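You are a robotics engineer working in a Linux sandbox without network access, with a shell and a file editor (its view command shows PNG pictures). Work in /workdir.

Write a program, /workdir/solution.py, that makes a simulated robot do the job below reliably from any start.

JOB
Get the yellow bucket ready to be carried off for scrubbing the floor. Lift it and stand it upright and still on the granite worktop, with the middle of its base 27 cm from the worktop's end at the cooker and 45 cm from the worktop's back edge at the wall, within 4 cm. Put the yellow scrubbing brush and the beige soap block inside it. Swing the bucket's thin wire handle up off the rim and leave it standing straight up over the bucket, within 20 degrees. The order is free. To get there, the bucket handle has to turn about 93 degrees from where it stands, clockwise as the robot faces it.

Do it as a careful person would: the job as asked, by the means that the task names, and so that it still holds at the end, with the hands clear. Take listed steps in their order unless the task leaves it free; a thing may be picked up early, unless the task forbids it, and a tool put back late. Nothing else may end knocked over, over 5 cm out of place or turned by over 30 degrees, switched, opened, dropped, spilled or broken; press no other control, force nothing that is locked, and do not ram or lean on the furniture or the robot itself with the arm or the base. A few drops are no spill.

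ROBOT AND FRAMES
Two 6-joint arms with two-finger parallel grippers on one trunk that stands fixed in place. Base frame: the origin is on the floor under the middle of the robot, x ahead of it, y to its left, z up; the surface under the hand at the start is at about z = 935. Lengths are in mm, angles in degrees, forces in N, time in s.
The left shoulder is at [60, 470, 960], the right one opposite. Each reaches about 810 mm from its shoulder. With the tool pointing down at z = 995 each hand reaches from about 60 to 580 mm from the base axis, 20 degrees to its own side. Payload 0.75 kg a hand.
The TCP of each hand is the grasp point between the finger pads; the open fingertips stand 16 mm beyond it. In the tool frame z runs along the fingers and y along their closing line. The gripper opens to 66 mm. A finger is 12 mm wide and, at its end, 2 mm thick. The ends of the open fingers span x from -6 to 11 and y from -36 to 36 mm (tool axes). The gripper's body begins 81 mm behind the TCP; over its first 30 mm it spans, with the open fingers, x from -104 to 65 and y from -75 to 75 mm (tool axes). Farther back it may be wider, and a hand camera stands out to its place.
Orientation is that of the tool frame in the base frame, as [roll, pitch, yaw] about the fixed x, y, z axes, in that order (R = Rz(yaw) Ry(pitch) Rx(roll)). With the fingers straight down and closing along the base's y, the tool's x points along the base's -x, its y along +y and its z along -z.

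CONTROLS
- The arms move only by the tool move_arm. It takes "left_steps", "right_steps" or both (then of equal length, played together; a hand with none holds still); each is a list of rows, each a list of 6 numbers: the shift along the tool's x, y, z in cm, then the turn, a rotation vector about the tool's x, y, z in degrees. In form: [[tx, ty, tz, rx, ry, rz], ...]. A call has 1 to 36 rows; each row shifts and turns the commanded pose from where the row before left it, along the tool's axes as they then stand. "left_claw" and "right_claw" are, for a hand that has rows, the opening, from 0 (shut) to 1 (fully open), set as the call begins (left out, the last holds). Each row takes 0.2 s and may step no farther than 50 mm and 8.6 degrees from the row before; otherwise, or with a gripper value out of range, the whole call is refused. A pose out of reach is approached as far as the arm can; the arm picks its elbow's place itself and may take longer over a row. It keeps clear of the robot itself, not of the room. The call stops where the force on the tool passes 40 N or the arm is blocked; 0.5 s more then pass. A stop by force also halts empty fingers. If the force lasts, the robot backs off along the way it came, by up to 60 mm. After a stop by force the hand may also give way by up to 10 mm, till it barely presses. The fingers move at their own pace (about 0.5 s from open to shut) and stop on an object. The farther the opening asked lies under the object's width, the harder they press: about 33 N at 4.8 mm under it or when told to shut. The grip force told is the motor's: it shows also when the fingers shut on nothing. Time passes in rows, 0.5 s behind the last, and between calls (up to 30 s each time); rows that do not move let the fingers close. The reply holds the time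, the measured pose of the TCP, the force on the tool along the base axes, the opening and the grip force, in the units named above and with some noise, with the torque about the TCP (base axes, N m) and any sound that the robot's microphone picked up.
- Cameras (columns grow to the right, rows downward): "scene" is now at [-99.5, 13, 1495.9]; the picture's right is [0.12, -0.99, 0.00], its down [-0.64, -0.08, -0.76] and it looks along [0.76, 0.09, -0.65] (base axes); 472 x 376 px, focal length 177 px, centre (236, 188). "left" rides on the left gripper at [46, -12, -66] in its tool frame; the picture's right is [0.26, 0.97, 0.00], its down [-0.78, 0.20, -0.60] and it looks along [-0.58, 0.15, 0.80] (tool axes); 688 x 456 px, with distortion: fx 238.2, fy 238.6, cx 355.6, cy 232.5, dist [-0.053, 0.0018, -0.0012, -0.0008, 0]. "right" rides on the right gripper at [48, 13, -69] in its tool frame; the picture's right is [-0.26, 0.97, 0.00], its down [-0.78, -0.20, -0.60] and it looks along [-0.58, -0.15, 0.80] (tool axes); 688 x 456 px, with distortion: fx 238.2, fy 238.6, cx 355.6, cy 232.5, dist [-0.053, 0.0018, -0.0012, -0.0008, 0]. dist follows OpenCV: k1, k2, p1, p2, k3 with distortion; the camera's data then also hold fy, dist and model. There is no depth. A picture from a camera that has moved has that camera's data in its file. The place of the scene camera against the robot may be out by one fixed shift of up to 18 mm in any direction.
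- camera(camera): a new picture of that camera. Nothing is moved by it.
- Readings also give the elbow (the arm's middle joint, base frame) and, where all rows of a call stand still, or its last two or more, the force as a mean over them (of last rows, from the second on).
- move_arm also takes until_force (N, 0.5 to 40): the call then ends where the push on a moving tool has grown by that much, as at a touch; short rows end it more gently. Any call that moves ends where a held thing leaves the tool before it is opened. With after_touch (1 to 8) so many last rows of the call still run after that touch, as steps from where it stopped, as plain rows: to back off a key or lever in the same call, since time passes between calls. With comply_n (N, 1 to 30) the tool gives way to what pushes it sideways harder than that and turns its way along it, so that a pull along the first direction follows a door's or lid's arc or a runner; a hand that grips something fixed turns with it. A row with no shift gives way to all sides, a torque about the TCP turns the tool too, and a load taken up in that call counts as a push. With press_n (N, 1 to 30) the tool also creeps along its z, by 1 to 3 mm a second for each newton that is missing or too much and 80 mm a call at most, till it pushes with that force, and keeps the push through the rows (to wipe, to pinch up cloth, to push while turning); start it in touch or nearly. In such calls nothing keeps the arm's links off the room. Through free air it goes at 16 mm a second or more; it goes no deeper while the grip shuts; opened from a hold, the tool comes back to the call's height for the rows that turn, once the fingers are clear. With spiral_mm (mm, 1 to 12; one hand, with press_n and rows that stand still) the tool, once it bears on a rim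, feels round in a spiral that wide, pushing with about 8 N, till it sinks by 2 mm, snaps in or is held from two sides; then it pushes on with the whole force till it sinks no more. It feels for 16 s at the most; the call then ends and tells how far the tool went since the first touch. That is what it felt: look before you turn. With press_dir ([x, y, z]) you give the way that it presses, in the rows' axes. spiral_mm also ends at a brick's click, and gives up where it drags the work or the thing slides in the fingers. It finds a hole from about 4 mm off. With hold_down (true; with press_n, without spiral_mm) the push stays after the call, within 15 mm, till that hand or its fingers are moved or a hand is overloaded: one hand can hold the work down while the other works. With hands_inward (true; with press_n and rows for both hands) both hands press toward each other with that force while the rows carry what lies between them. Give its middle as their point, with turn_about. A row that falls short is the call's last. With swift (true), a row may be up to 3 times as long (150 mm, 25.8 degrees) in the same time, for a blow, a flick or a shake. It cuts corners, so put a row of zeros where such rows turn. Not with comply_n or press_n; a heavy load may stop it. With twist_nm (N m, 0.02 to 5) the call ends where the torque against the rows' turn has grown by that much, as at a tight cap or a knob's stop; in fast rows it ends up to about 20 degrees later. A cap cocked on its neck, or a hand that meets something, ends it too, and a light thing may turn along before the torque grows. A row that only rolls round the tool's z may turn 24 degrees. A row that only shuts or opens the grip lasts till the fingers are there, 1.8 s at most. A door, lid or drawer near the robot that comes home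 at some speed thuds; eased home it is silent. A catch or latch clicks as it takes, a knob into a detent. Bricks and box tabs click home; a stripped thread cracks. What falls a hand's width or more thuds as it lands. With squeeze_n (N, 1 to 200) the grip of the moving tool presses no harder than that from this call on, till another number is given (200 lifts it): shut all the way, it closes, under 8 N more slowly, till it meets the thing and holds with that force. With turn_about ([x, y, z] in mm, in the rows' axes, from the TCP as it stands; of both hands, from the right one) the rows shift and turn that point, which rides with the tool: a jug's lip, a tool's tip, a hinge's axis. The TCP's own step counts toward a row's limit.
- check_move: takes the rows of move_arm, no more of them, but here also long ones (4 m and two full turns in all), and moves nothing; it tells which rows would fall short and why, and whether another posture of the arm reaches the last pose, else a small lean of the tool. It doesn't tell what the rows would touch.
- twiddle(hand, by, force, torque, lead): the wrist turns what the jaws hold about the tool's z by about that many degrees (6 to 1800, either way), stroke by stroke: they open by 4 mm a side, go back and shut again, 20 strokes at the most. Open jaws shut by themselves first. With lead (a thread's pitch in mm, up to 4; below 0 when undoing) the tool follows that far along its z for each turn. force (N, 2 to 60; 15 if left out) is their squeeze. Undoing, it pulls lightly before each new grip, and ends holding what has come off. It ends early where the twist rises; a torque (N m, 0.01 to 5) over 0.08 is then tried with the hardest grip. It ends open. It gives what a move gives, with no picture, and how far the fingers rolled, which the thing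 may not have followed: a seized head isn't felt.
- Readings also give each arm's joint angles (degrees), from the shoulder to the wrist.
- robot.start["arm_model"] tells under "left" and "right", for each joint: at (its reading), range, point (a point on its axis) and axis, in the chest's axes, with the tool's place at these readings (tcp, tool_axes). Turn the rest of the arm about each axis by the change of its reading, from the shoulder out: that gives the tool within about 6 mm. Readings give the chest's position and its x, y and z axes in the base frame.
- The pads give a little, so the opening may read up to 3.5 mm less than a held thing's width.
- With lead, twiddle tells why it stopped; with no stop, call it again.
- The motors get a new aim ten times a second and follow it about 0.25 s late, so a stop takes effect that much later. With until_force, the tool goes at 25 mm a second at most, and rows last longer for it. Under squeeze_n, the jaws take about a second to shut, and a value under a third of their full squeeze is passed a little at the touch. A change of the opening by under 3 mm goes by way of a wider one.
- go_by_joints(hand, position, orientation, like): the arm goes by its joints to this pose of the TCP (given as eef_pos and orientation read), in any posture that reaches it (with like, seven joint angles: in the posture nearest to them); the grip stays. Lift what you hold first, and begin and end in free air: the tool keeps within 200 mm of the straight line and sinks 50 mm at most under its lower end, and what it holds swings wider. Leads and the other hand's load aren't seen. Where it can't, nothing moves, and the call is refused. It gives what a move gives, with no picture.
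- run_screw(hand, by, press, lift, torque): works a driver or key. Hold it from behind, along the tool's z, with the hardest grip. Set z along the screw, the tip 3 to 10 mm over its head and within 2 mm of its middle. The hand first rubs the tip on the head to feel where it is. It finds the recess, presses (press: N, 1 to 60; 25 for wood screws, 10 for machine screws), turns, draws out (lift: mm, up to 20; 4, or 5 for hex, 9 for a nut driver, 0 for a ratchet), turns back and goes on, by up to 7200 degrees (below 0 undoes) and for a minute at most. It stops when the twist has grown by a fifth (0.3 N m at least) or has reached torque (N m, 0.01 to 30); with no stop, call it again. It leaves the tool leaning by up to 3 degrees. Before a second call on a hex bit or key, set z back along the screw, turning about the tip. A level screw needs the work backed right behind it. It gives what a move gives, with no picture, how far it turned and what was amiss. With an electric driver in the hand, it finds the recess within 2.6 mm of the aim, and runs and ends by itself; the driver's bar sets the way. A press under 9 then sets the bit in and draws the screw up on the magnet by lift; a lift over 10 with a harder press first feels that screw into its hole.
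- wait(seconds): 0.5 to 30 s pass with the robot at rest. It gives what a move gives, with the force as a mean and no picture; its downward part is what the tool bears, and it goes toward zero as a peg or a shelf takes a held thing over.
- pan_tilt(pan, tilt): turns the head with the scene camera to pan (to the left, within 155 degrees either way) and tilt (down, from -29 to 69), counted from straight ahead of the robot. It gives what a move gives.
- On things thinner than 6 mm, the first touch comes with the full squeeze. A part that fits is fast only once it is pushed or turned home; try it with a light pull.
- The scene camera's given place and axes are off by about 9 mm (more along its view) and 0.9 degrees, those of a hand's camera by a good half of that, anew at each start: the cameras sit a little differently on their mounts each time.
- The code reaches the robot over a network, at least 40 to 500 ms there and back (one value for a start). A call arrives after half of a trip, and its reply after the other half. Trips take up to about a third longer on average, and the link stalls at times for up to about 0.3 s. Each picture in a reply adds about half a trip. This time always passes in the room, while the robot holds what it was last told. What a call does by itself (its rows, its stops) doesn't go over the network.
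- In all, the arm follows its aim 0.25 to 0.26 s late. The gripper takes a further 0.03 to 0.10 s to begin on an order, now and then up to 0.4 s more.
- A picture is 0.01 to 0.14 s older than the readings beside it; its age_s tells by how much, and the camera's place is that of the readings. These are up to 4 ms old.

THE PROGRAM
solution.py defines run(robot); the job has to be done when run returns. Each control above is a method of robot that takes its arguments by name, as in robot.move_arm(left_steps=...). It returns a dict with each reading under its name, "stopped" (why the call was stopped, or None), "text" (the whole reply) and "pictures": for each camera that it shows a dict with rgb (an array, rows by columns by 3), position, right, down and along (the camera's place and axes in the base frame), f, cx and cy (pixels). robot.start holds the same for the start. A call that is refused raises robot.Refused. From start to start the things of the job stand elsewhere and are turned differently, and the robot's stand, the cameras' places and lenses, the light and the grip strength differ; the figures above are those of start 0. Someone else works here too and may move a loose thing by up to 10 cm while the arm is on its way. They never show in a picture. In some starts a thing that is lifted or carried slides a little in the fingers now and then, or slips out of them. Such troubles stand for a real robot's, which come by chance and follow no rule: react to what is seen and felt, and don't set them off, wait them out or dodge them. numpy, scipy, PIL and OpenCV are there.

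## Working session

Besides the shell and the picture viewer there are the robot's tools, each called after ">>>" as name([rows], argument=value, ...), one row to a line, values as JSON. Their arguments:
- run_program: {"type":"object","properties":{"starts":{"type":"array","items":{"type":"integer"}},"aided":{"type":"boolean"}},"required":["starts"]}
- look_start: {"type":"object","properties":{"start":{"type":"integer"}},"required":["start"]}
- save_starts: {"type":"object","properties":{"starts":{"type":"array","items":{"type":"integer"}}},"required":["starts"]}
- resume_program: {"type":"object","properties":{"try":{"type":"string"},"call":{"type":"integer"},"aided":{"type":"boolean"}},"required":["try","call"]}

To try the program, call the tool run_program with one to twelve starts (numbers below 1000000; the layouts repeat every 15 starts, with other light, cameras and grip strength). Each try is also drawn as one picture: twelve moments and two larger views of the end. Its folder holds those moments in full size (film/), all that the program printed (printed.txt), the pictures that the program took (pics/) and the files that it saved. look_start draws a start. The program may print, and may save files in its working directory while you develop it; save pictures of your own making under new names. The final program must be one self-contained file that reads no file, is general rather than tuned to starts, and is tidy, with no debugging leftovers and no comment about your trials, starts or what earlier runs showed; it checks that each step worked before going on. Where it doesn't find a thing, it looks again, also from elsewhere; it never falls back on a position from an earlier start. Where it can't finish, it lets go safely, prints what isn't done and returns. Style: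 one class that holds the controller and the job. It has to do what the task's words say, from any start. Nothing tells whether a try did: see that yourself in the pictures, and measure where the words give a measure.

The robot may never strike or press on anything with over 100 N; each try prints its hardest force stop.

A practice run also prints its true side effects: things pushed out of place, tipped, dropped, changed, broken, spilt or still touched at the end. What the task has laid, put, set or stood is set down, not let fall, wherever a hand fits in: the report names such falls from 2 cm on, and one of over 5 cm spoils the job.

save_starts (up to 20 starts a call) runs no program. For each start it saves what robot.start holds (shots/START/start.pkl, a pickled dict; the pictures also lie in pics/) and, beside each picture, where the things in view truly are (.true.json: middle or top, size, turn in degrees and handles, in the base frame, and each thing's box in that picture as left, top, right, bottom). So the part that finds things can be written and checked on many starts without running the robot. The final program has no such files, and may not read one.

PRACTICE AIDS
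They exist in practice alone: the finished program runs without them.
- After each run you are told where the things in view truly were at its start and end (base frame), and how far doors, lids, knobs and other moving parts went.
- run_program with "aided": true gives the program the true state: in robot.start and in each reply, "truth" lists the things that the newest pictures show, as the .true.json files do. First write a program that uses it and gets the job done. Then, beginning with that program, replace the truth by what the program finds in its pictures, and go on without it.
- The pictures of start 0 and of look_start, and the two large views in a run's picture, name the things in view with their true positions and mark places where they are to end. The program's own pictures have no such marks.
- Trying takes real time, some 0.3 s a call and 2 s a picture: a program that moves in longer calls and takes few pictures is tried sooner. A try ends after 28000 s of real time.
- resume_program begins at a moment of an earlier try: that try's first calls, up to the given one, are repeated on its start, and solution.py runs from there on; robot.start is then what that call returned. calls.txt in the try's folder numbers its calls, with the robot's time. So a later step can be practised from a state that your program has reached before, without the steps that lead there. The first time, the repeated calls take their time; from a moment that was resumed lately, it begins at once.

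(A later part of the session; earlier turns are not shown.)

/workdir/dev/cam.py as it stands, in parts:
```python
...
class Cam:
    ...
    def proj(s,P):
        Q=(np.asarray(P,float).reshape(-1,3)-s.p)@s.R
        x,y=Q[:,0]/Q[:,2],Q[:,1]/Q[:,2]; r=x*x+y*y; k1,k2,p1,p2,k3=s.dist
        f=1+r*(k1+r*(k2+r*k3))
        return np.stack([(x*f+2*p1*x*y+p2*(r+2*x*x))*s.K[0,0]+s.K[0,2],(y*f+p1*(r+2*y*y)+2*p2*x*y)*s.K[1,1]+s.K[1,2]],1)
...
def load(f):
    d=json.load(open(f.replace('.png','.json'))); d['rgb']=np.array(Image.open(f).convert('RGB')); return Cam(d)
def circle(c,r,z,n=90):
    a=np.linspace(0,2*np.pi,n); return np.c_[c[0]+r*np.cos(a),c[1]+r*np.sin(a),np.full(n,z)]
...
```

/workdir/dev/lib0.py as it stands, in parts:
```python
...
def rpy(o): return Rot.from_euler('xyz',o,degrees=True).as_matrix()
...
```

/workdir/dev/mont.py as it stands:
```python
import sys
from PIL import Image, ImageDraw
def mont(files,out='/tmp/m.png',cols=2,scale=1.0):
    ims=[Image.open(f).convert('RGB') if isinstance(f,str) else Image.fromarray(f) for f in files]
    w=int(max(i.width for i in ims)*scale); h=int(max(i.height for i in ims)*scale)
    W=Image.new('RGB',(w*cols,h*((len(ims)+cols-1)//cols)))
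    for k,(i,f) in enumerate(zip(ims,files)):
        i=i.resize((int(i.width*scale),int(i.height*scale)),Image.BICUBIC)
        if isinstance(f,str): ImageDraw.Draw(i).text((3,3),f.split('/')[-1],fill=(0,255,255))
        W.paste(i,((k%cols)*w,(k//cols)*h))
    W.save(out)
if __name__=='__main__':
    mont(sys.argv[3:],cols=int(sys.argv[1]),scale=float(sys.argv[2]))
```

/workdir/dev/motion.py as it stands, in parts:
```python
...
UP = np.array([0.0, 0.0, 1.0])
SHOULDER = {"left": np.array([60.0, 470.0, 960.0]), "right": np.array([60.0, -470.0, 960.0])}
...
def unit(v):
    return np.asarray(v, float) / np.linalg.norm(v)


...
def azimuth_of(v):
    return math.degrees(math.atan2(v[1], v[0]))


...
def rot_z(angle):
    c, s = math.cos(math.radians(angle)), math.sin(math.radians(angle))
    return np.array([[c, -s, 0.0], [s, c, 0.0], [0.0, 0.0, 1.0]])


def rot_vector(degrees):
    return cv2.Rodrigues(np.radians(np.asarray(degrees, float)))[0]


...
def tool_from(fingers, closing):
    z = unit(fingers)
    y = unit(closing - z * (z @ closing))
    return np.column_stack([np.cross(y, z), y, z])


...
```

View /tmp/m.png

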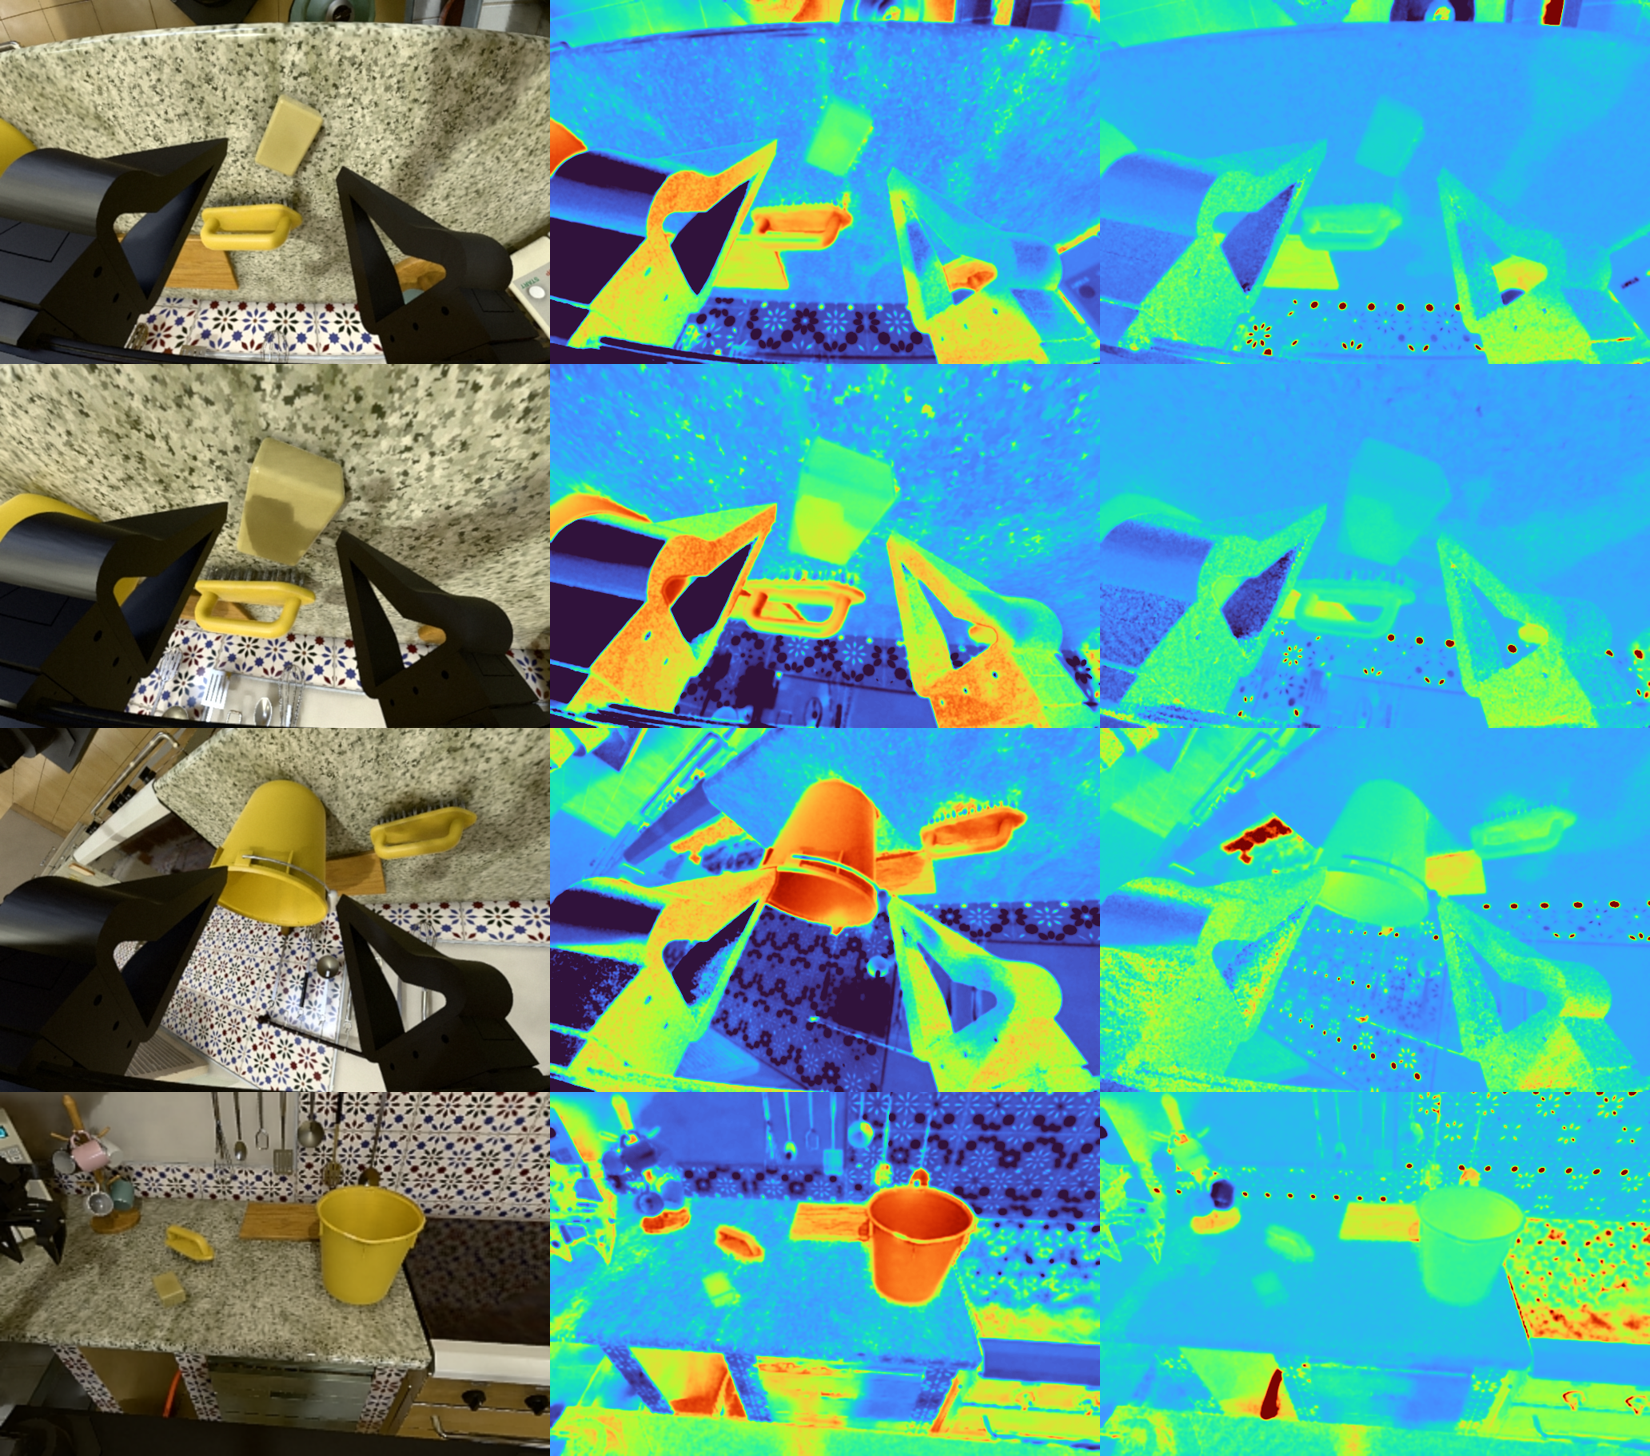

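```bash
cd /workdir/dev; cat > a5.py <<'EOF'
from cam import *
from mont import mont
np.set_printoptions(precision=1,suppress=True,linewidth=200)
out=[]
for h in ('left','right'):
  for i in range(0,15):
    s=pickle.load(open(f'../shots/{i}/start.pkl','rb')); c=Cam(s['pictures'][h]); p=np.array(s[h+'_eef_pos']);R=rpy(s[h+'_orientation'])
    if i<5: print(h,i,R.T@(c.p-p),(R.T@c.R[:,2]*100),s[h+'_gripper_width'],c.K[0],c.dist[0])
    if i>=6: continue
    im=cv2.resize(c.rgb[140:290,230:500],None,fx=2,fy=2,interpolation=cv2.INTER_CUBIC); im=(255*(im/255.)**0.6).astype(np.uint8)
    for y in (-33,33):
      for x in (-6,11):
        uv=(c.proj(p+R@[x,y,16])[0]-[230,140])*2; cv2.circle(im,tuple(uv.astype(int)),2,(255,0,0),-1)
    out.append(im)
mont(out,cols=3,scale=1)
EOF
python3 a5.py
```

```text
left 0 [ 45.1 -12.6 -65.6] [-57.5  15.4  80.3] 65.9 [238.2   0.  355.6] -0.053
left 1 [ 48.  -13.3 -68.5] [-57.4  15.3  80.4] 66.1 [238.2   0.  355.6] -0.053
left 2 [ 47.5 -12.9 -68.6] [-57.7  15.1  80.2] 66.0 [238.2   0.  355.6] -0.053
left 3 [ 47.7 -13.  -68.6] [-57.8  15.3  80.2] 66.0 [238.2   0.  355.6] -0.053
left 4 [ 47.7 -12.2 -68.9] [-57.6  15.4  80.3] 66.0 [238.2   0.  355.6] -0.053
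right 0 [ 47.8  12.3 -69.6] [-57.6 -15.2  80.3] 65.9 [238.2   0.  355.6] -0.053
right 1 [ 47.7  12.7 -69.6] [-57.3 -15.4  80.5] 66.1 [238.2   0.  355.6] -0.053
right 2 [ 47.9  12.5 -69.4] [-57.7 -15.4  80.2] 66.0 [238.2   0.  355.6] -0.053
right 3 [ 48.   12.7 -69.7] [-57.7 -15.3  80.2] 66.0 [238.2   0.  355.6] -0.053
right 4 [ 47.6  12.9 -69.7] [-57.7 -15.2  80.3] 66.0 [238.2   0.  355.6] -0.053
```

View /tmp/m.png

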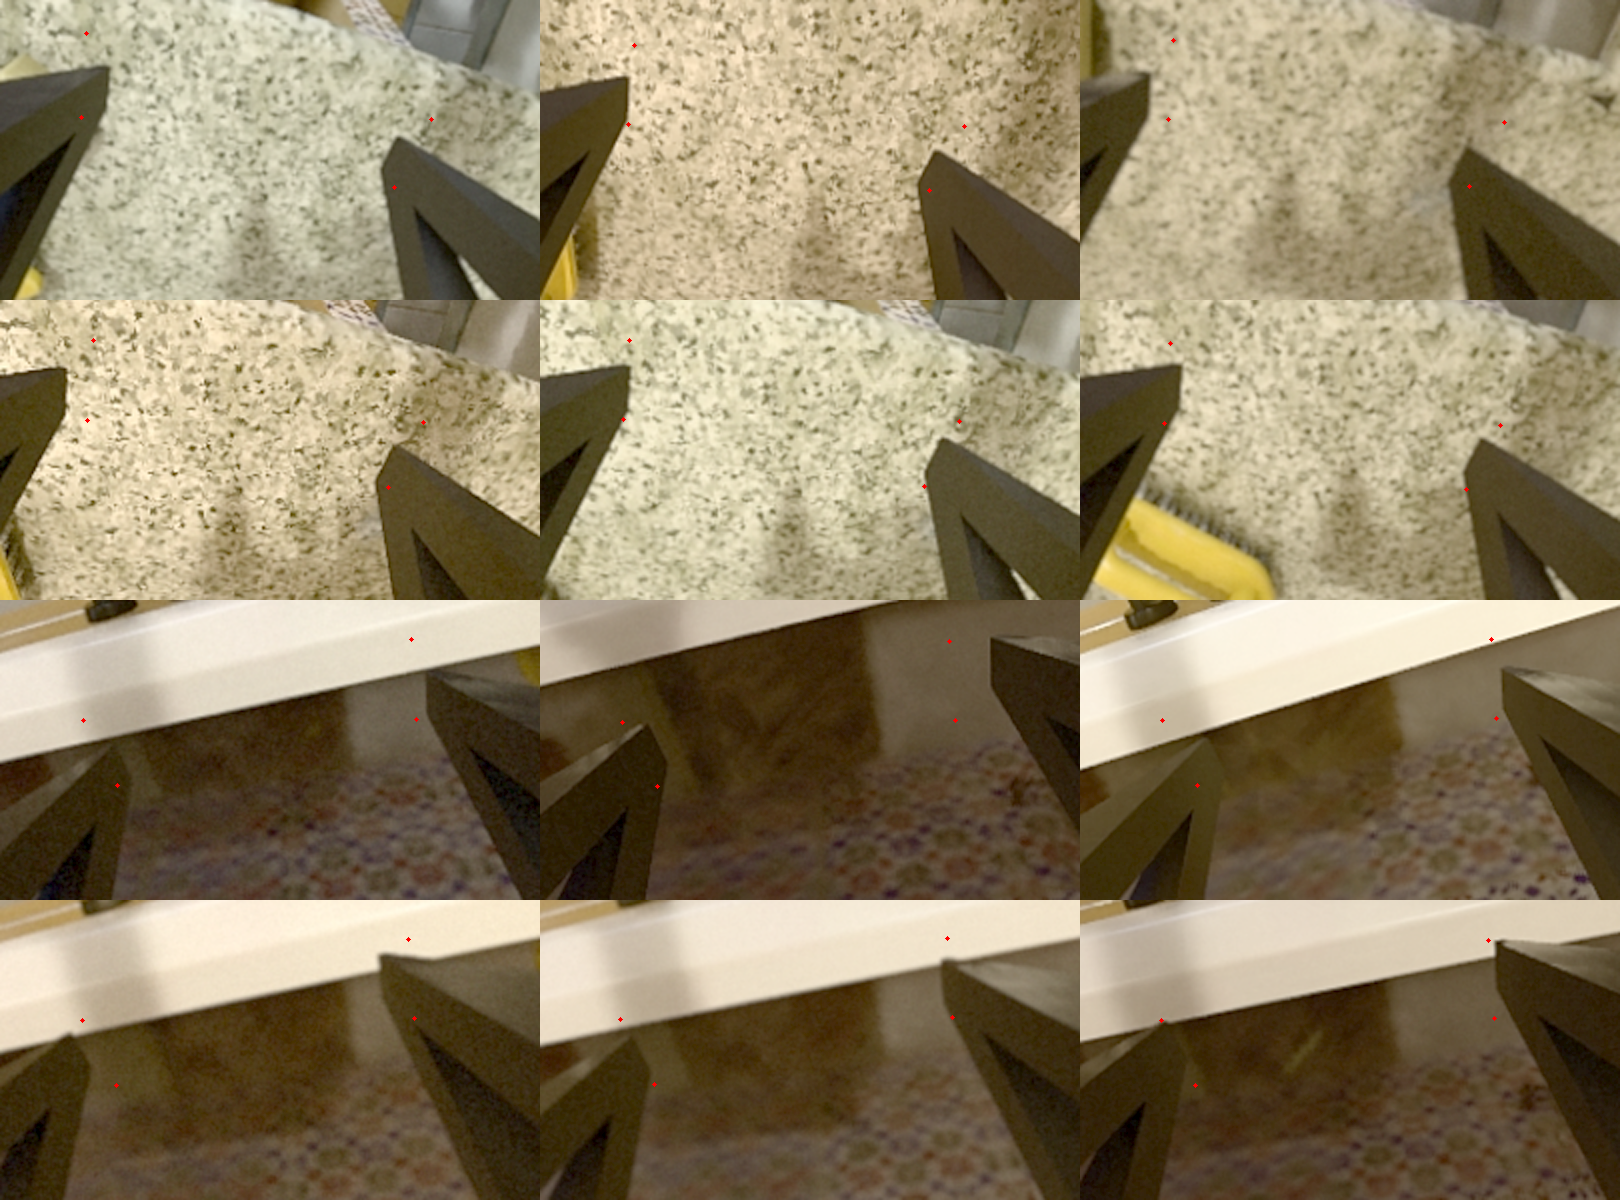

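```bash
cd /workdir/dev; cat > a6.py <<'EOF'
from cam import *
from mont import mont
out=[]
for i in (0,3,7,9,11,13):
    c=load(f'../shots/{i}/pics/000_scene.png'); T={t['name']:t for t in json.load(open(f'../shots/{i}/pics/000_scene.true.json'))['things']}
    G=np.array(T['far worktop']['top'])+[-10,-120,0]
    xs=np.arange(560,-280,-2.5); ys=np.arange(760,-400,-2.5)
    X,Y=np.meshgrid(xs,ys,indexing='ij')
    uv=c.proj(np.c_[X.ravel()+G[0],Y.ravel()+G[1],np.full(X.size,949)]).reshape(*X.shape,2).astype(np.float32)
    im=cv2.remap(c.rgb,uv[...,0],uv[...,1],cv2.INTER_CUBIC)
    for x in (450,-170,0): cv2.line(im,(0,int((560-x)/2.5)),(30,int((560-x)/2.5)),(255,0,0)); cv2.line(im,(200,int((560-x)/2.5)),(230,int((560-x)/2.5)),(255,0,0));cv2.line(im,(390,int((560-x)/2.5)),(430,int((560-x)/2.5)),(255,0,0))
    cv2.line(im,(int((760+270)/2.5),0),(int((760+270)/2.5),400),(0,255,255))
    out.append(im)
mont(out,cols=3,scale=1.3)
EOF
python3 a6.py
```

```text
(no output)
```

View /tmp/m.png

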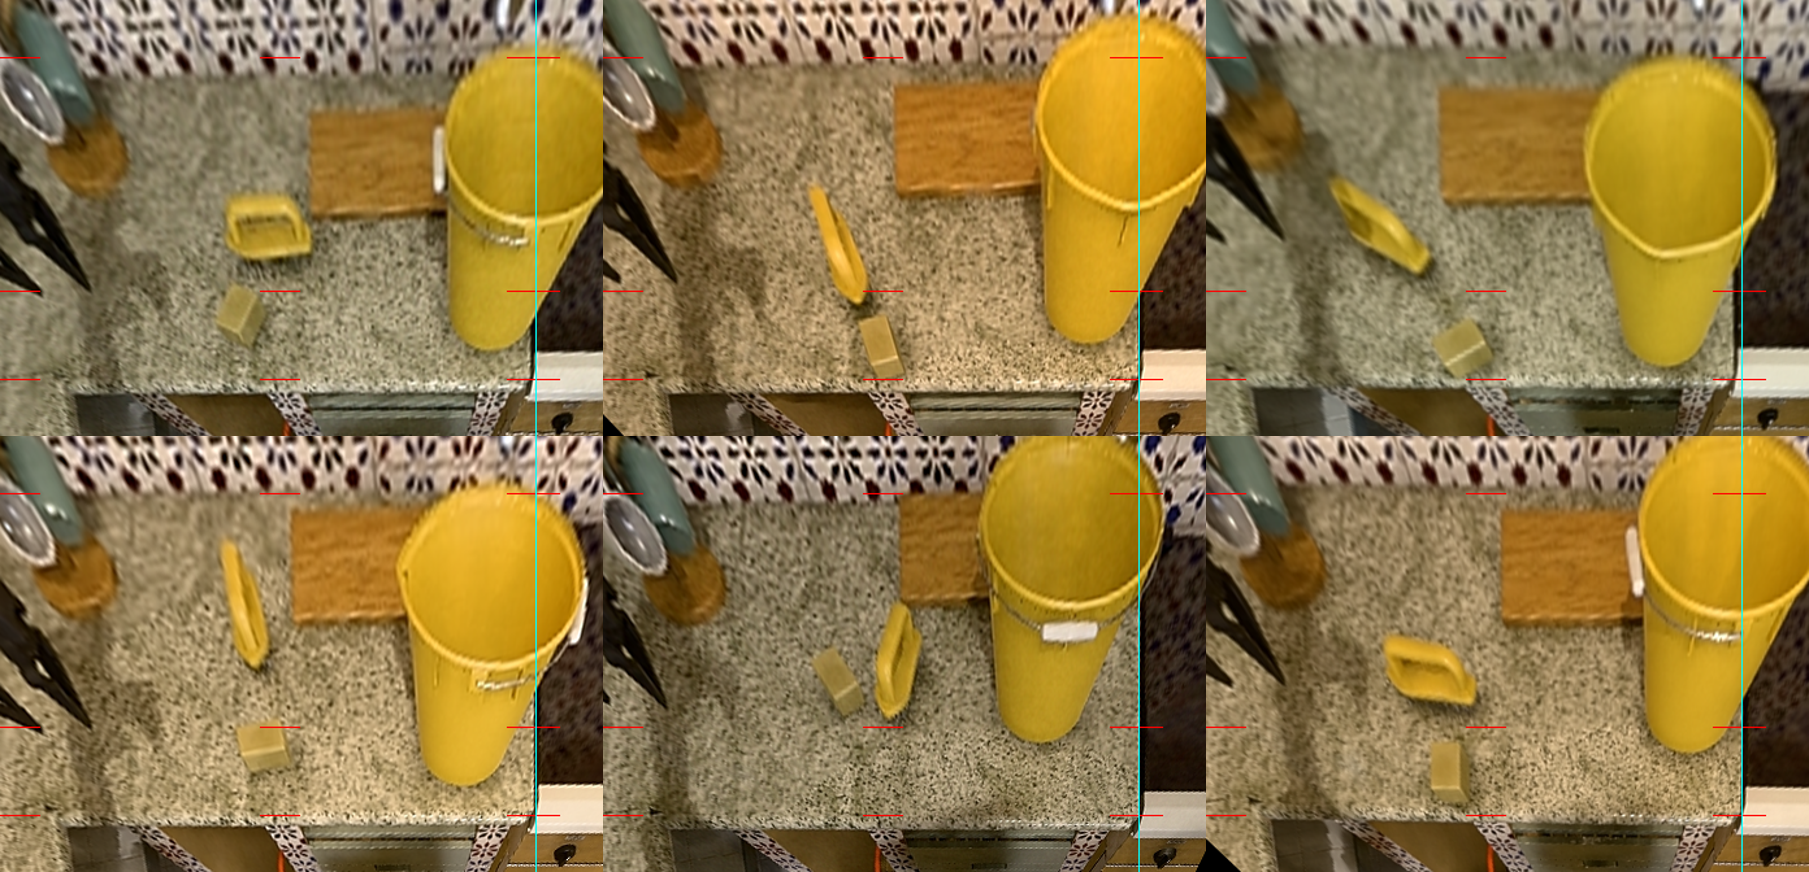

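```bash
cd /workdir/dev; cat > vision.py <<'EOF'
from types import SimpleNamespace
TABLE = 949.0


def view_of(picture):
    u, _, vt = np.linalg.svd(np.column_stack([picture["right"], picture["down"], picture["along"]]))
    return SimpleNamespace(
        rgb=np.asarray(picture["rgb"], np.float32), eye=np.array(picture["position"], float), axes=u @ vt,
        focal=np.array([picture["f"], picture.get("fy", picture["f"])]), centre=np.array([picture["cx"], picture["cy"]]),
        dist=np.array(picture.get("dist", np.zeros(5)), float))


def project(view, points):
    local = (np.asarray(points, float) - view.eye) @ view.axes
    depth = np.maximum(local[..., 2], 0.2 * np.linalg.norm(local, axis=-1))
    x, y = local[..., 0] / depth, local[..., 1] / depth
    k1, k2, p1, p2, k3 = view.dist
    r2 = x * x + y * y
    radial = 1 + r2 * (k1 + r2 * (k2 + r2 * k3))
    bent = [x * radial + 2 * p1 * x * y + p2 * (r2 + 2 * x * x), y * radial + p1 * (r2 + 2 * y * y) + 2 * p2 * x * y]
    return np.stack(bent, -1) * view.focal + view.centre


def on_level(view, pixels, height):
    """Where the rays through these pixels meet a level plane."""
    matrix = np.array([[view.focal[0], 0, view.centre[0]], [0, view.focal[1], view.centre[1]], [0, 0, 1.0]])
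    flat = cv2.undistortPointsIter(np.asarray(pixels, float).reshape(-1, 1, 2), matrix, view.dist, None, None, (3, 20, 1e-5))
    rays = np.insert(flat.reshape(-1, 2), 2, 1.0, axis=1) @ view.axes.T
    return view.eye + rays * ((height - view.eye[2]) / np.minimum(rays[:, 2], -1e-3))[:, None]


def sample(image, pixels):
    pixels = np.asarray(pixels, np.float32)
    grid = pixels if pixels.ndim == 3 else pixels[None]
    values = cv2.remap(image, np.ascontiguousarray(grid[..., 0]), np.ascontiguousarray(grid[..., 1]), cv2.INTER_LINEAR)
    return values if pixels.ndim == 3 else values[0]


def outline(parts, eye, count):
    """Points on the silhouette of convex parts seen from eye: the two corners each lies between, and its share."""
    corners = np.vstack(parts) - eye
    along = unit((corners / np.linalg.norm(corners, axis=1)[:, None]).mean(0))
    frame = tool_from(along, np.cross(along, [0.31, 0.77, 0.56]))
    local = corners @ frame
    flat = local[:, :2] / np.maximum(local[:, 2:], 1.0)
    firsts = np.cumsum([0] + [len(part) for part in parts])
    hulls = [a + cv2.convexHull(flat[a:b].astype(np.float32), returnPoints=False).ravel() for a, b in zip(firsts, firsts[1:])]
    sight = local / np.linalg.norm(local, axis=1)[:, None]
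    runs = [np.r_[0, np.cumsum(np.linalg.norm(sight[np.roll(h, -1)] - sight[h], axis=1))] for h in hulls]
    gap = sum(run[-1] for run in runs) / count
    found = []
    for hull, run in zip(hulls, runs):
        at = np.interp(np.arange(gap / 2, run[-1], gap), run, np.arange(len(run)))
        a, b, share = hull[at.astype(int)], np.roll(hull, -1)[at.astype(int)], at % 1.0
        point = local[a] + (local[b] - local[a]) * share[:, None]
        point = point[:, :2] / np.maximum(point[:, 2:], 1.0)
        free = np.ones(len(a), bool)
        for other in hulls:
            if other is not hull:
                edge, to = flat[np.roll(other, -1)] - flat[other], point[:, None] - flat[other]
                free &= (edge[:, 0] * to[..., 1] - edge[:, 1] * to[..., 0]).min(1) < 0
        found.append((a[free], b[free], share[free]))
    return [np.concatenate(column) for column in zip(*found)]


def find_edges(score, pixels, normals, reach, band):
    """Along each normal, the offset at which the score steps from inside (+1) to outside (-1); nan where it doesn't."""
    steps = np.arange(-reach - band, reach + band + 1.0)
    profile = sample(score, pixels[:, None] + normals[:, None] * steps[:, None])
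    total = np.cumsum(np.insert(profile, 0, 0.0, axis=1), axis=1)
    at = np.arange(band, len(steps) - band)
    inside, outside = (total[:, at] - total[:, at - band]) / band, (total[:, at + 1 + band] - total[:, at + 1]) / band
    strength = inside - outside
    best = np.argmax(np.where((inside > 0.35) & (outside < -0.35), strength, 0.0) - 0.4 * np.abs(steps[at]) / reach, axis=1)
    row, inner = np.arange(len(pixels)), np.clip(best, 1, len(at) - 2)
    low, mid, high = strength[row, inner - 1], strength[row, inner], strength[row, inner + 1]
    offset = steps[at][inner] + np.clip((high - low) / np.maximum(2 * (2 * mid - low - high), 1e-3), -1, 1)
    good = (inside[row, best] > 0.35) & (outside[row, best] < -0.35)
    seen = (np.abs(profile[:, reach:reach + 2 * band + 1]) > 0.02).mean(1) > 0.8
    return np.where(good, offset, np.nan), seen


def match_outline(view, score, parts, reach, count=220):
    a, b, share = outline(parts, view.eye, count)
    corners = np.vstack(parts)
    points = corners[a] + (corners[b] - corners[a]) * share[:, None]
    pixels = project(view, points)
    edge = corners[b] - corners[a]
    along = project(view, points + 0.2 * edge / np.linalg.norm(edge, axis=1)[:, None]) - pixels
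    normals = along[:, ::-1] * [1, -1] / np.maximum(np.linalg.norm(along, axis=1), 1e-9)[:, None]
    offset, seen = find_edges(score, pixels, normals, reach, 2 if view.rgb.shape[1] < 600 else 4)
    return SimpleNamespace(a=a, b=b, share=share, pixels=pixels, normals=normals, offset=offset, seen=seen)


def fit_outline(view, score, parts_at, guess, spread, reaches, prior=None):
    """Fits the numbers x of a model so that the silhouette of parts_at(x) lies on the score's edges.
    Returns x, the share of the outline in view that matches, and the number of matching points."""
    x, spread = np.array(guess, float), np.asarray(spread, float)
    prior = x.copy() if prior is None else np.asarray(prior, float)
    for reach in reaches:
        m = match_outline(view, score, parts_at(x), reach)
        ok = ~np.isnan(m.offset)
        if ok.sum() < 8:
            return x, 0.0, 0
        a, b, share, normals = m.a[ok], m.b[ok], m.share[ok, None], m.normals[ok]
        aim = (m.pixels[ok] * normals).sum(1) + m.offset[ok]

        def misses(values):
            corners = np.vstack(parts_at(values))
            return (project(view, corners[a] + (corners[b] - corners[a]) * share) * normals).sum(1) - aim

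        miss = misses(x)
        slopes = np.column_stack([(misses(x + 0.05 * d) - miss) / 0.05 for d in np.eye(len(x))])
        change = np.zeros(len(x))
        for scale in np.maximum(np.array([0.8, 0.5, 0.3, 0.25]) * reach, 1.0):
            weight = 30.0 / max(ok.sum(), 30) / (scale ** 2 + (miss + slopes @ change) ** 2)
            normal = (slopes.T * weight) @ slopes + np.diag(spread ** -2.0)
            change = -np.linalg.solve(normal, slopes.T @ (weight * miss) + (x - prior) / spread ** 2)
        x = x + change
    m = match_outline(view, score, parts_at(x), 4)
    hits = int((np.abs(m.offset) < 2.5).sum())
    return x, hits / max(m.seen.sum(), hits, 1), hits


def soft(value):
    return np.clip(value, -1.0, 1.0)


def tints(view, granite):
    """Brightness, redness and blueness of each pixel, all 1 on the granite."""
    rgb = cv2.GaussianBlur(view.rgb, (0, 0), 0.6) / granite + 0.03
    return rgb[..., 1], rgb[..., 0] / rgb[..., 1], rgb[..., 2] / rgb[..., 1]


def yellow_score(view):
    light, red, blue = view.tints
    return np.minimum(soft((0.56 - blue) / 0.15), np.minimum(soft((1.30 - 0.12 * blue - red) / 0.04), soft((light - 0.33) / 0.12)))


def granite_colour(view):
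    x, y = np.meshgrid(np.arange(360.0, 680.0, 8), np.arange(-150.0, 560.0, 8))
    colours = sample(cv2.GaussianBlur(view.rgb, (0, 0), 1.5), project(view, np.dstack([x, y, np.full_like(x, TABLE)]))).reshape(-1, 3)
    red, green, blue = colours.T
    grey = (green > 60) & (blue > 0.6 * green) & (blue < 0.95 * green) & (red < 1.3 * green)
    return np.median(colours[grey], axis=0) if grey.sum() > 250 else None


def ring(radius, height, count=48):
    angle = np.arange(count) * 2 * np.pi / count
    return np.column_stack([radius * np.cos(angle), radius * np.sin(angle), np.full(count, float(height))])
EOF
cat > dv.py <<'EOF'
import pickle, json, sys, glob
from PIL import Image
from mont import mont
def overlay(view,parts,score=None,k=1,reach=4):
    im=cv2.resize(view.rgb.astype(np.uint8),None,fx=k,fy=k,interpolation=cv2.INTER_CUBIC)
    m=match_outline(view,score if score is not None else np.zeros(view.rgb.shape[:2],np.float32),parts,reach,400)
    for p,o,s in zip(m.pixels,m.offset,m.seen):
        if np.abs(p).max()<3000: cv2.circle(im,tuple((((p+.5)*k-.5)*8).astype(int)),7,(0,0,255) if abs(o)<2.5 else (255,0,0) if s else (0,255,255),-1,cv2.LINE_AA,3)
    return im
def pics_of(run):
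    """yields name, picture, last reading, truth"""
    L=pickle.load(open(f'/workdir/runs/{run}/log.pkl','rb')); last=None; T={}
    for n,e in enumerate(L):
        rep=e[2] if 'stopped' in e[2] else e[1]
        if 'left_eef_pos' in rep: last=rep
        for t in rep.get('truth') or []: T[t['name']]=t
        for c,p in (rep.get('pictures') or {}).items(): yield n,c,p,last,dict(T)
def pose_of(rep,h): return np.array(rep[h+'_eef_pos']),Rotation.from_euler('xyz',rep[h+'_orientation'],degrees=True).as_matrix()
EOF
cat > b1.py <<'EOF'
for f in ('motion','vision','devtools','dv'): exec(open(f+'.py').read())
def shape(s):
    r0,r1,r2,lip,sp,w=s
    cone=np.vstack([ring(r0-3,0),ring(r0,4),ring(r1,205)])
    a=np.arange(96)*360/96
    rad=r2+sp*np.exp(-((a-180)/w)**2)
    lipp=np.vstack([ring(rad,212-lip,96),ring(rad,210,96),ring(rad-2,212,96)])
    return [cone,lipp]
def placed(parts,x,tcp):
    E=rot_vector([x[4],x[5],0]); R=rot_z(x[3])
    return [(p@R.T+x[:3]-tcp)@E+tcp for p in parts]
s=np.array([78,103,108,8,8,15.])
data=[]
for run in ('003_start0','005_start0','006_start7'):
    gr={}
    for n,c,p,last,T in pics_of(run):
        v=view_of(p); g=granite_colour(v)
        if g is not None and c not in gr: gr[c]=g
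        if c=='scene' or last is None or 'bucket' not in T: continue
        v.tints=tints(v,gr.get(c,np.array([165,155,120.],np.float32))); b=T['bucket']
        if b['tilt']>0: continue
        sc=yellow_score(v)*(cv2.erode(v.tints[0],np.ones((5,5)))>0.2)
        x0=np.array([*b['centre'][:2],949,b['yaw']-90,0,0]); tcp=pose_of(last,c)[0]
        if np.linalg.norm(v.eye[:2]-x0[:2])<110 and v.eye[2]<1200: continue
        x,q,hits=fit_outline(v,sc,lambda x:placed(shape(s),x,tcp),x0,[30,30,10,1,4,4],(24,12,6,3))
        if hits>60: data.append([run,n,c,v,sc,tcp,x0,x,last])
for it in range(3):
    ms=[match_outline(d[3],d[4],placed(shape(s),d[7],d[5]),4) for d in data]
    def res(z):
        out=[(z[:6]-[78,103,108,8,8,15.])/20]
        for i,(d,m) in enumerate(zip(data,ms)):
            x=z[6+6*i:12+6*i]; ok=~np.isnan(m.offset); C=np.vstack(placed(shape(z[:6]),x,d[5]))
            P=C[m.a]+(C[m.b]-C[m.a])*m.share[:,None]
            out+=[(((project(d[3],P)-m.pixels)*m.normals).sum(1)-m.offset)[ok],(x-d[6])/[10,10,10,.3,3,3]]
        return np.concatenate(out)
    z=least_squares(res,np.concatenate([s]+[d[7] for d in data]),loss='soft_l1',max_nfev=8).x; s=z[:6]
    for i,d in enumerate(data): d[7]=z[6+6*i:12+6*i]
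    print(s)
for d in data:
    p,R=pose_of(d[8],d[2]); a=azimuth_of(p-SHOULDER[d[2]]); e=d[7]-d[6]; Z=rot_z(-a)
    print(d[0],d[1],d[2],'obj-off(rad,lat,z)',Z@e[:3],'tilt(about rad,lat)',(Z@[e[4],e[5],0])[:2],'dist %.0f'%np.linalg.norm(d[3].eye-d[6][:3]-UP*200),np.round(d[8][d[2]+'_joint angles'])[[1,3,4,5,6]])
mont([overlay(d[3],placed(shape(s),d[7],d[5]),d[4]) for d in data[:12]],cols=3,scale=0.9)
EOF
python3 b1.py
```

```text
[ 80.9 105.1 109.3   7.5   7.1  12.5]
[ 80.4 105.1 108.6   7.4   6.9  13.1]
[ 80.4 105.1 108.4   7.7   6.8  12.2]
003_start0 3 right obj-off(rad,lat,z) [2.  6.6 2.7] tilt(about rad,lat) [-1.6  0.6] dist 332 [ -2.  45.  -1. 117.  -0.]
003_start0 5 right obj-off(rad,lat,z) [0.7 5.4 6.1] tilt(about rad,lat) [-2.1  0.5] dist 258 [  7.  39.  -1. 102.   0.]
003_start0 10 right obj-off(rad,lat,z) [1.8 2.8 3. ] tilt(about rad,lat) [-2.   0.2] dist 272 [-32. 120.  -1.  44.   0.]
003_start0 18 left obj-off(rad,lat,z) [12.8 -9.6 -4.3] tilt(about rad,lat) [-4.1  0.4] dist 283 [ 18.  50.  16.  71. -23.]
003_start0 19 right obj-off(rad,lat,z) [1.7 3.1 3.1] tilt(about rad,lat) [-1.8  0.1] dist 273 [-33. 120.  -1.  44.   0.]
003_start0 22 left obj-off(rad,lat,z) [ 12.6 -13.6  -1.7] tilt(about rad,lat) [-5.4 -0. ] dist 250 [ 16.  72.  27.  45. -35.]
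005_start0 51 left obj-off(rad,lat,z) [11.4 -5.6 -7.7] tilt(about rad,lat) [-3.6  0.7] dist 326 [-11.  73.   0.  82.   0.]
006_start7 20 left obj-off(rad,lat,z) [ -1.  -15.3  -4.6] tilt(about rad,lat) [-1.9  0.4] dist 274 [-14.  72.  -1. 102.   1.]
006_start7 22 left obj-off(rad,lat,z) [-3.  -9.1 -3.6] tilt(about rad,lat) [-1.4  1.4] dist 225 [ 12.  33.  -1. 120.   0.]
```

View /tmp/m.png

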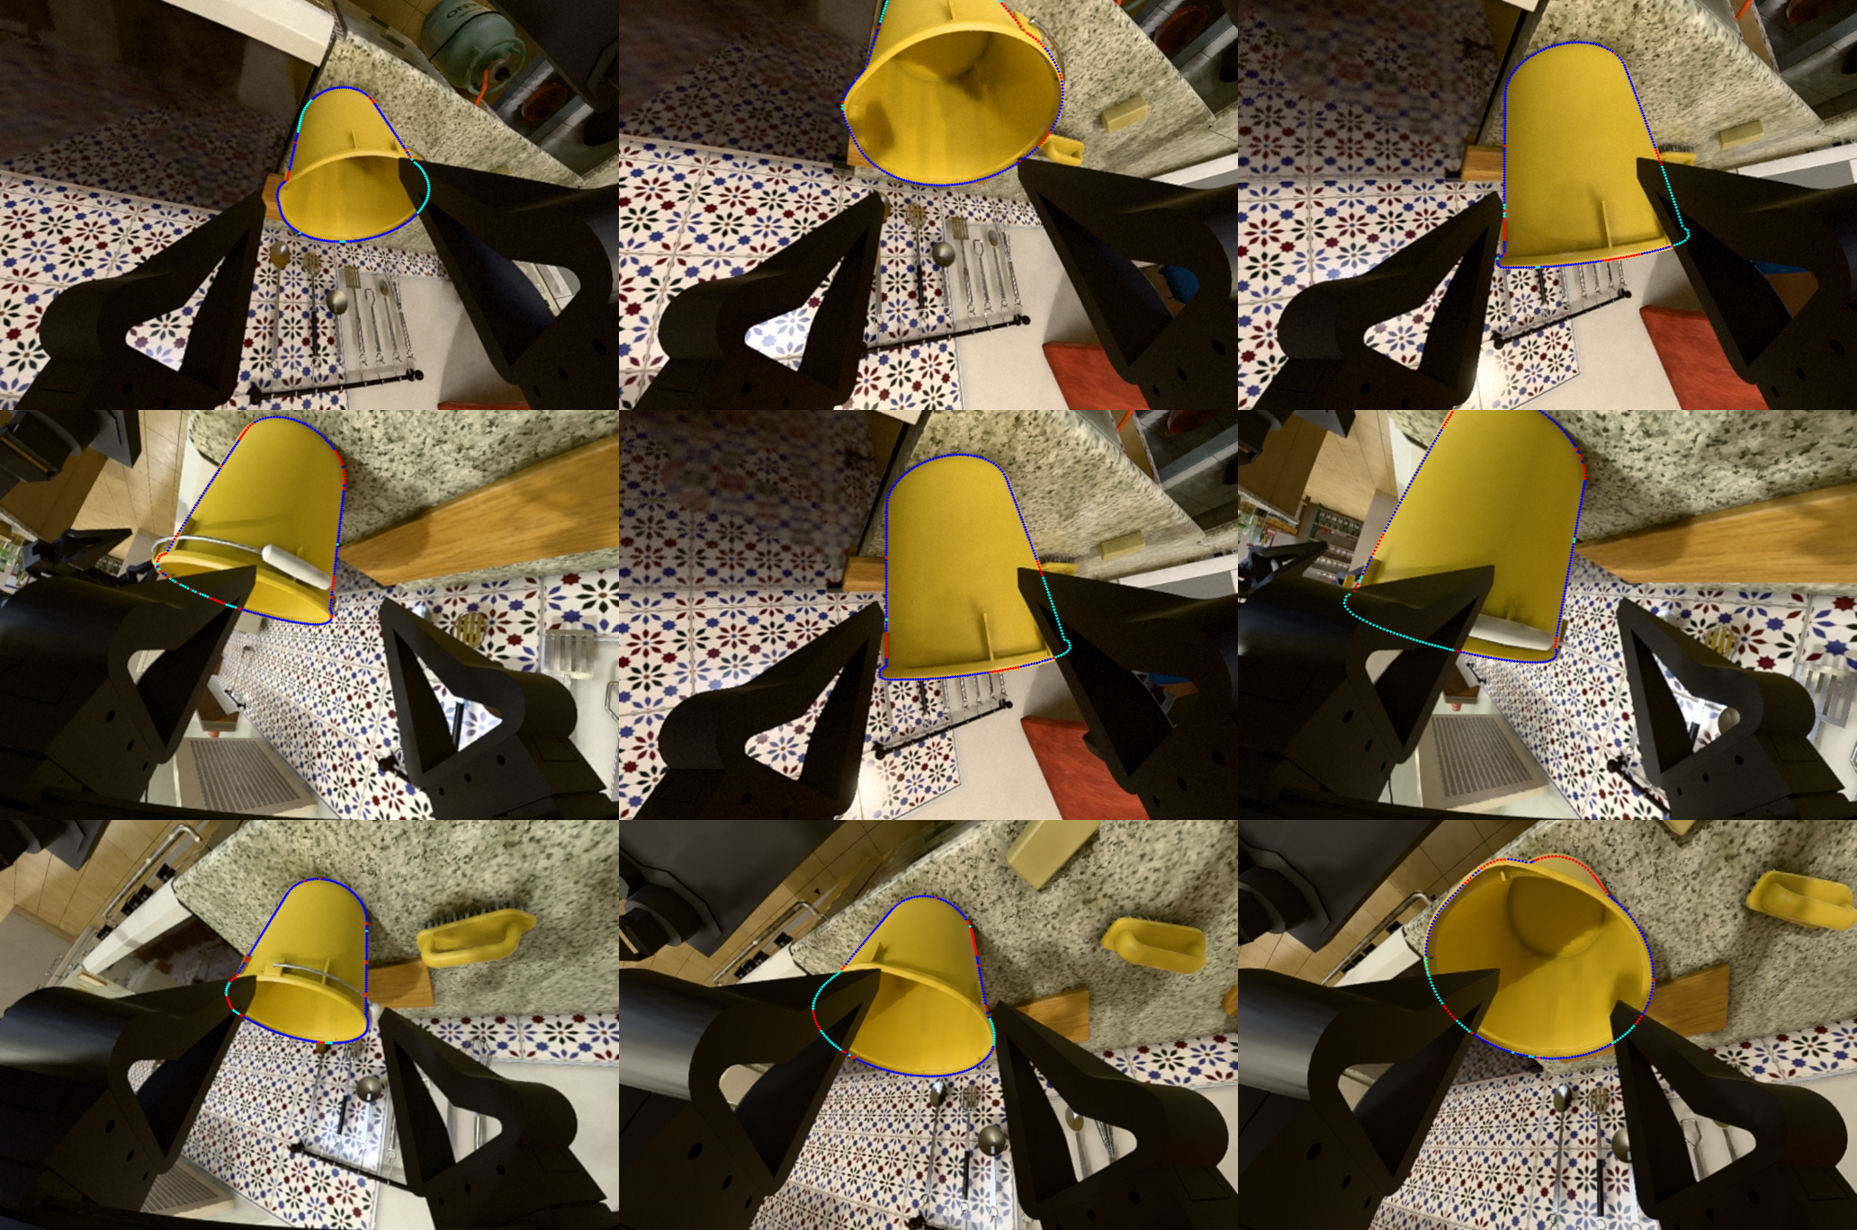

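```bash
cd /workdir/dev; cat > b2.py <<'EOF'
for f in ('motion','vision','devtools','dv'): exec(open(f+'.py').read())
def fingers(s,w):
    x0,x1,t,xb0,xb1,tb,gap,xo0,xo1=s
    one=np.array([[x0,0,16],[x1,0,16],[x0,t,16],[x1,t,16],[xb0,0,-14],[xb1,0,-14],[xo0,tb,-14],[xo1,tb,-14]])+[0,w/2+gap,0]
    return [one,one*[1,-1,1]]
def placed(parts,x,p,R,eye):
    E=rot_vector(x[3:6])
    return [((q-x[:3])@R.T+p-eye)@(R@E@R.T)+eye for q in parts]
def dark(v):
    l=cv2.medianBlur(v.tints[0],3)
    return soft((0.45-l)/0.2)
s=np.array([-6,6,2,-7,7,14,0,-7,7.])
data=[]
for i in range(15):
    st=pickle.load(open(f'../shots/{i}/start.pkl','rb')); v=view_of(st['pictures']['left']); v.tints=tints(v,granite_colour(v))
    data.append([i,v,dark(v),*pose_of(st,'left'),st['left_gripper_width']])
for run,i in (('003_start0',0),('006_start7',7)):
    for n,c,p,last,T in pics_of(run):
        if c=='left' and last and (run[2]=='3' and n in (12,14) or run[2]=='6' and n in (22,)):
            v=view_of(p); v.tints=tints(v,granite_colour(v)); data.append([i,v,dark(v),*pose_of(last,'left'),last['left_gripper_width']]); print(n,last['left_gripper_width'])
X=np.zeros((15,6))
for d in data[:15]:
    X[d[0]],q,h=fit_outline(d[1],d[2],lambda x:placed(fingers(s,d[5]),x,d[3],d[4],d[1].eye),np.zeros(6),[4,4,4,.5,.5,.5],(24,14,8,4))
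for it in range(5):
    ms=[match_outline(d[1],d[2],placed(fingers(s,d[5]),X[d[0]],d[3],d[4],d[1].eye),8 if it<3 else 4) for d in data]
    def res(z):
        out=[(z[:9]-[-6,6,2,-7,7,14,0,-7,7.])/10,(z[9:].reshape(15,6)/[3,3,3,.4,.4,.4]).ravel()]
        for d,m in zip(data,ms):
            x=z[9+6*d[0]:15+6*d[0]]; ok=~np.isnan(m.offset); C=np.vstack(placed(fingers(z[:9],d[5]),x,d[3],d[4],d[1].eye))
            P=C[m.a]+(C[m.b]-C[m.a])*m.share[:,None]
            out+=[(((project(d[1],P)-m.pixels)*m.normals).sum(1)-m.offset)[ok]*0.6]
        return np.concatenate(out)
    z=least_squares(res,np.r_[s,X.ravel()],loss='soft_l1',max_nfev=8).x; s=z[:9]; X=z[9:].reshape(15,6)
    print(s)
print(X.T); print(X.mean(0),X.std(0))
mont([overlay(d[1],placed(fingers(s,d[5]),X[d[0]],d[3],d[4],d[1].eye),d[2])[120:340,150:560] for d in data[:6]+data[15:]],cols=3,scale=1.4)
EOF
python3 b2.py
```

```text
12 65.9
14 0.0
22 55.0
[-4.5  5.5  1.2 -9.5  7.  12.2  0.5 -2.8 12.7]
[-3.4  6.4  1.  -8.7 50.6 13.4 -0.3  0.9 12.8]
[-3.   3.   2.  -8.4 55.5 15.9 -0.1  0.1  2.8]
[-3.2  3.8  2.  -8.6 56.3 17.8  0.  -0.2 -3.7]
[-3.5  4.2  2.  -8.9 56.4 17.8  0.2 -0.9 -4.3]
[[  6.8   4.8   3.3   1.4   1.3   2.4  -5.9  -2.2  -3.    0.4 -11.6  -8.7   5.6  -5.   -0.6]
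 [ -1.6   1.8   4.6   4.6  -0.3   1.    1.8   1.    1.2   1.    3.1  -3.8   5.3   2.9  -0.6]
 [-13.6  -4.5  -2.7  -0.5  -2.8  -6.8   1.5  -4.6  -1.4  -7.    6.   -0.3 -10.6  -1.6   3.2]
 [  0.3   0.2   0.1   0.2   0.    0.8   0.6   0.6   0.4   0.8   0.4   1.3   0.4   0.1   0.5]
 [  0.   -0.1   0.1   0.2  -0.3  -0.   -0.1  -0.1  -0.3   0.1   1.6  -0.    0.1   0.1   0.1]
 [ -0.8  -0.3  -0.2  -0.1  -0.6   0.   -0.2  -1.4  -1.    0.    1.2  -3.3  -0.4  -0.6  -0.2]]
[-0.7  1.5 -3.   0.4  0.1 -0.5] [5.1 2.4 4.9 0.3 0.4 0.9]
```

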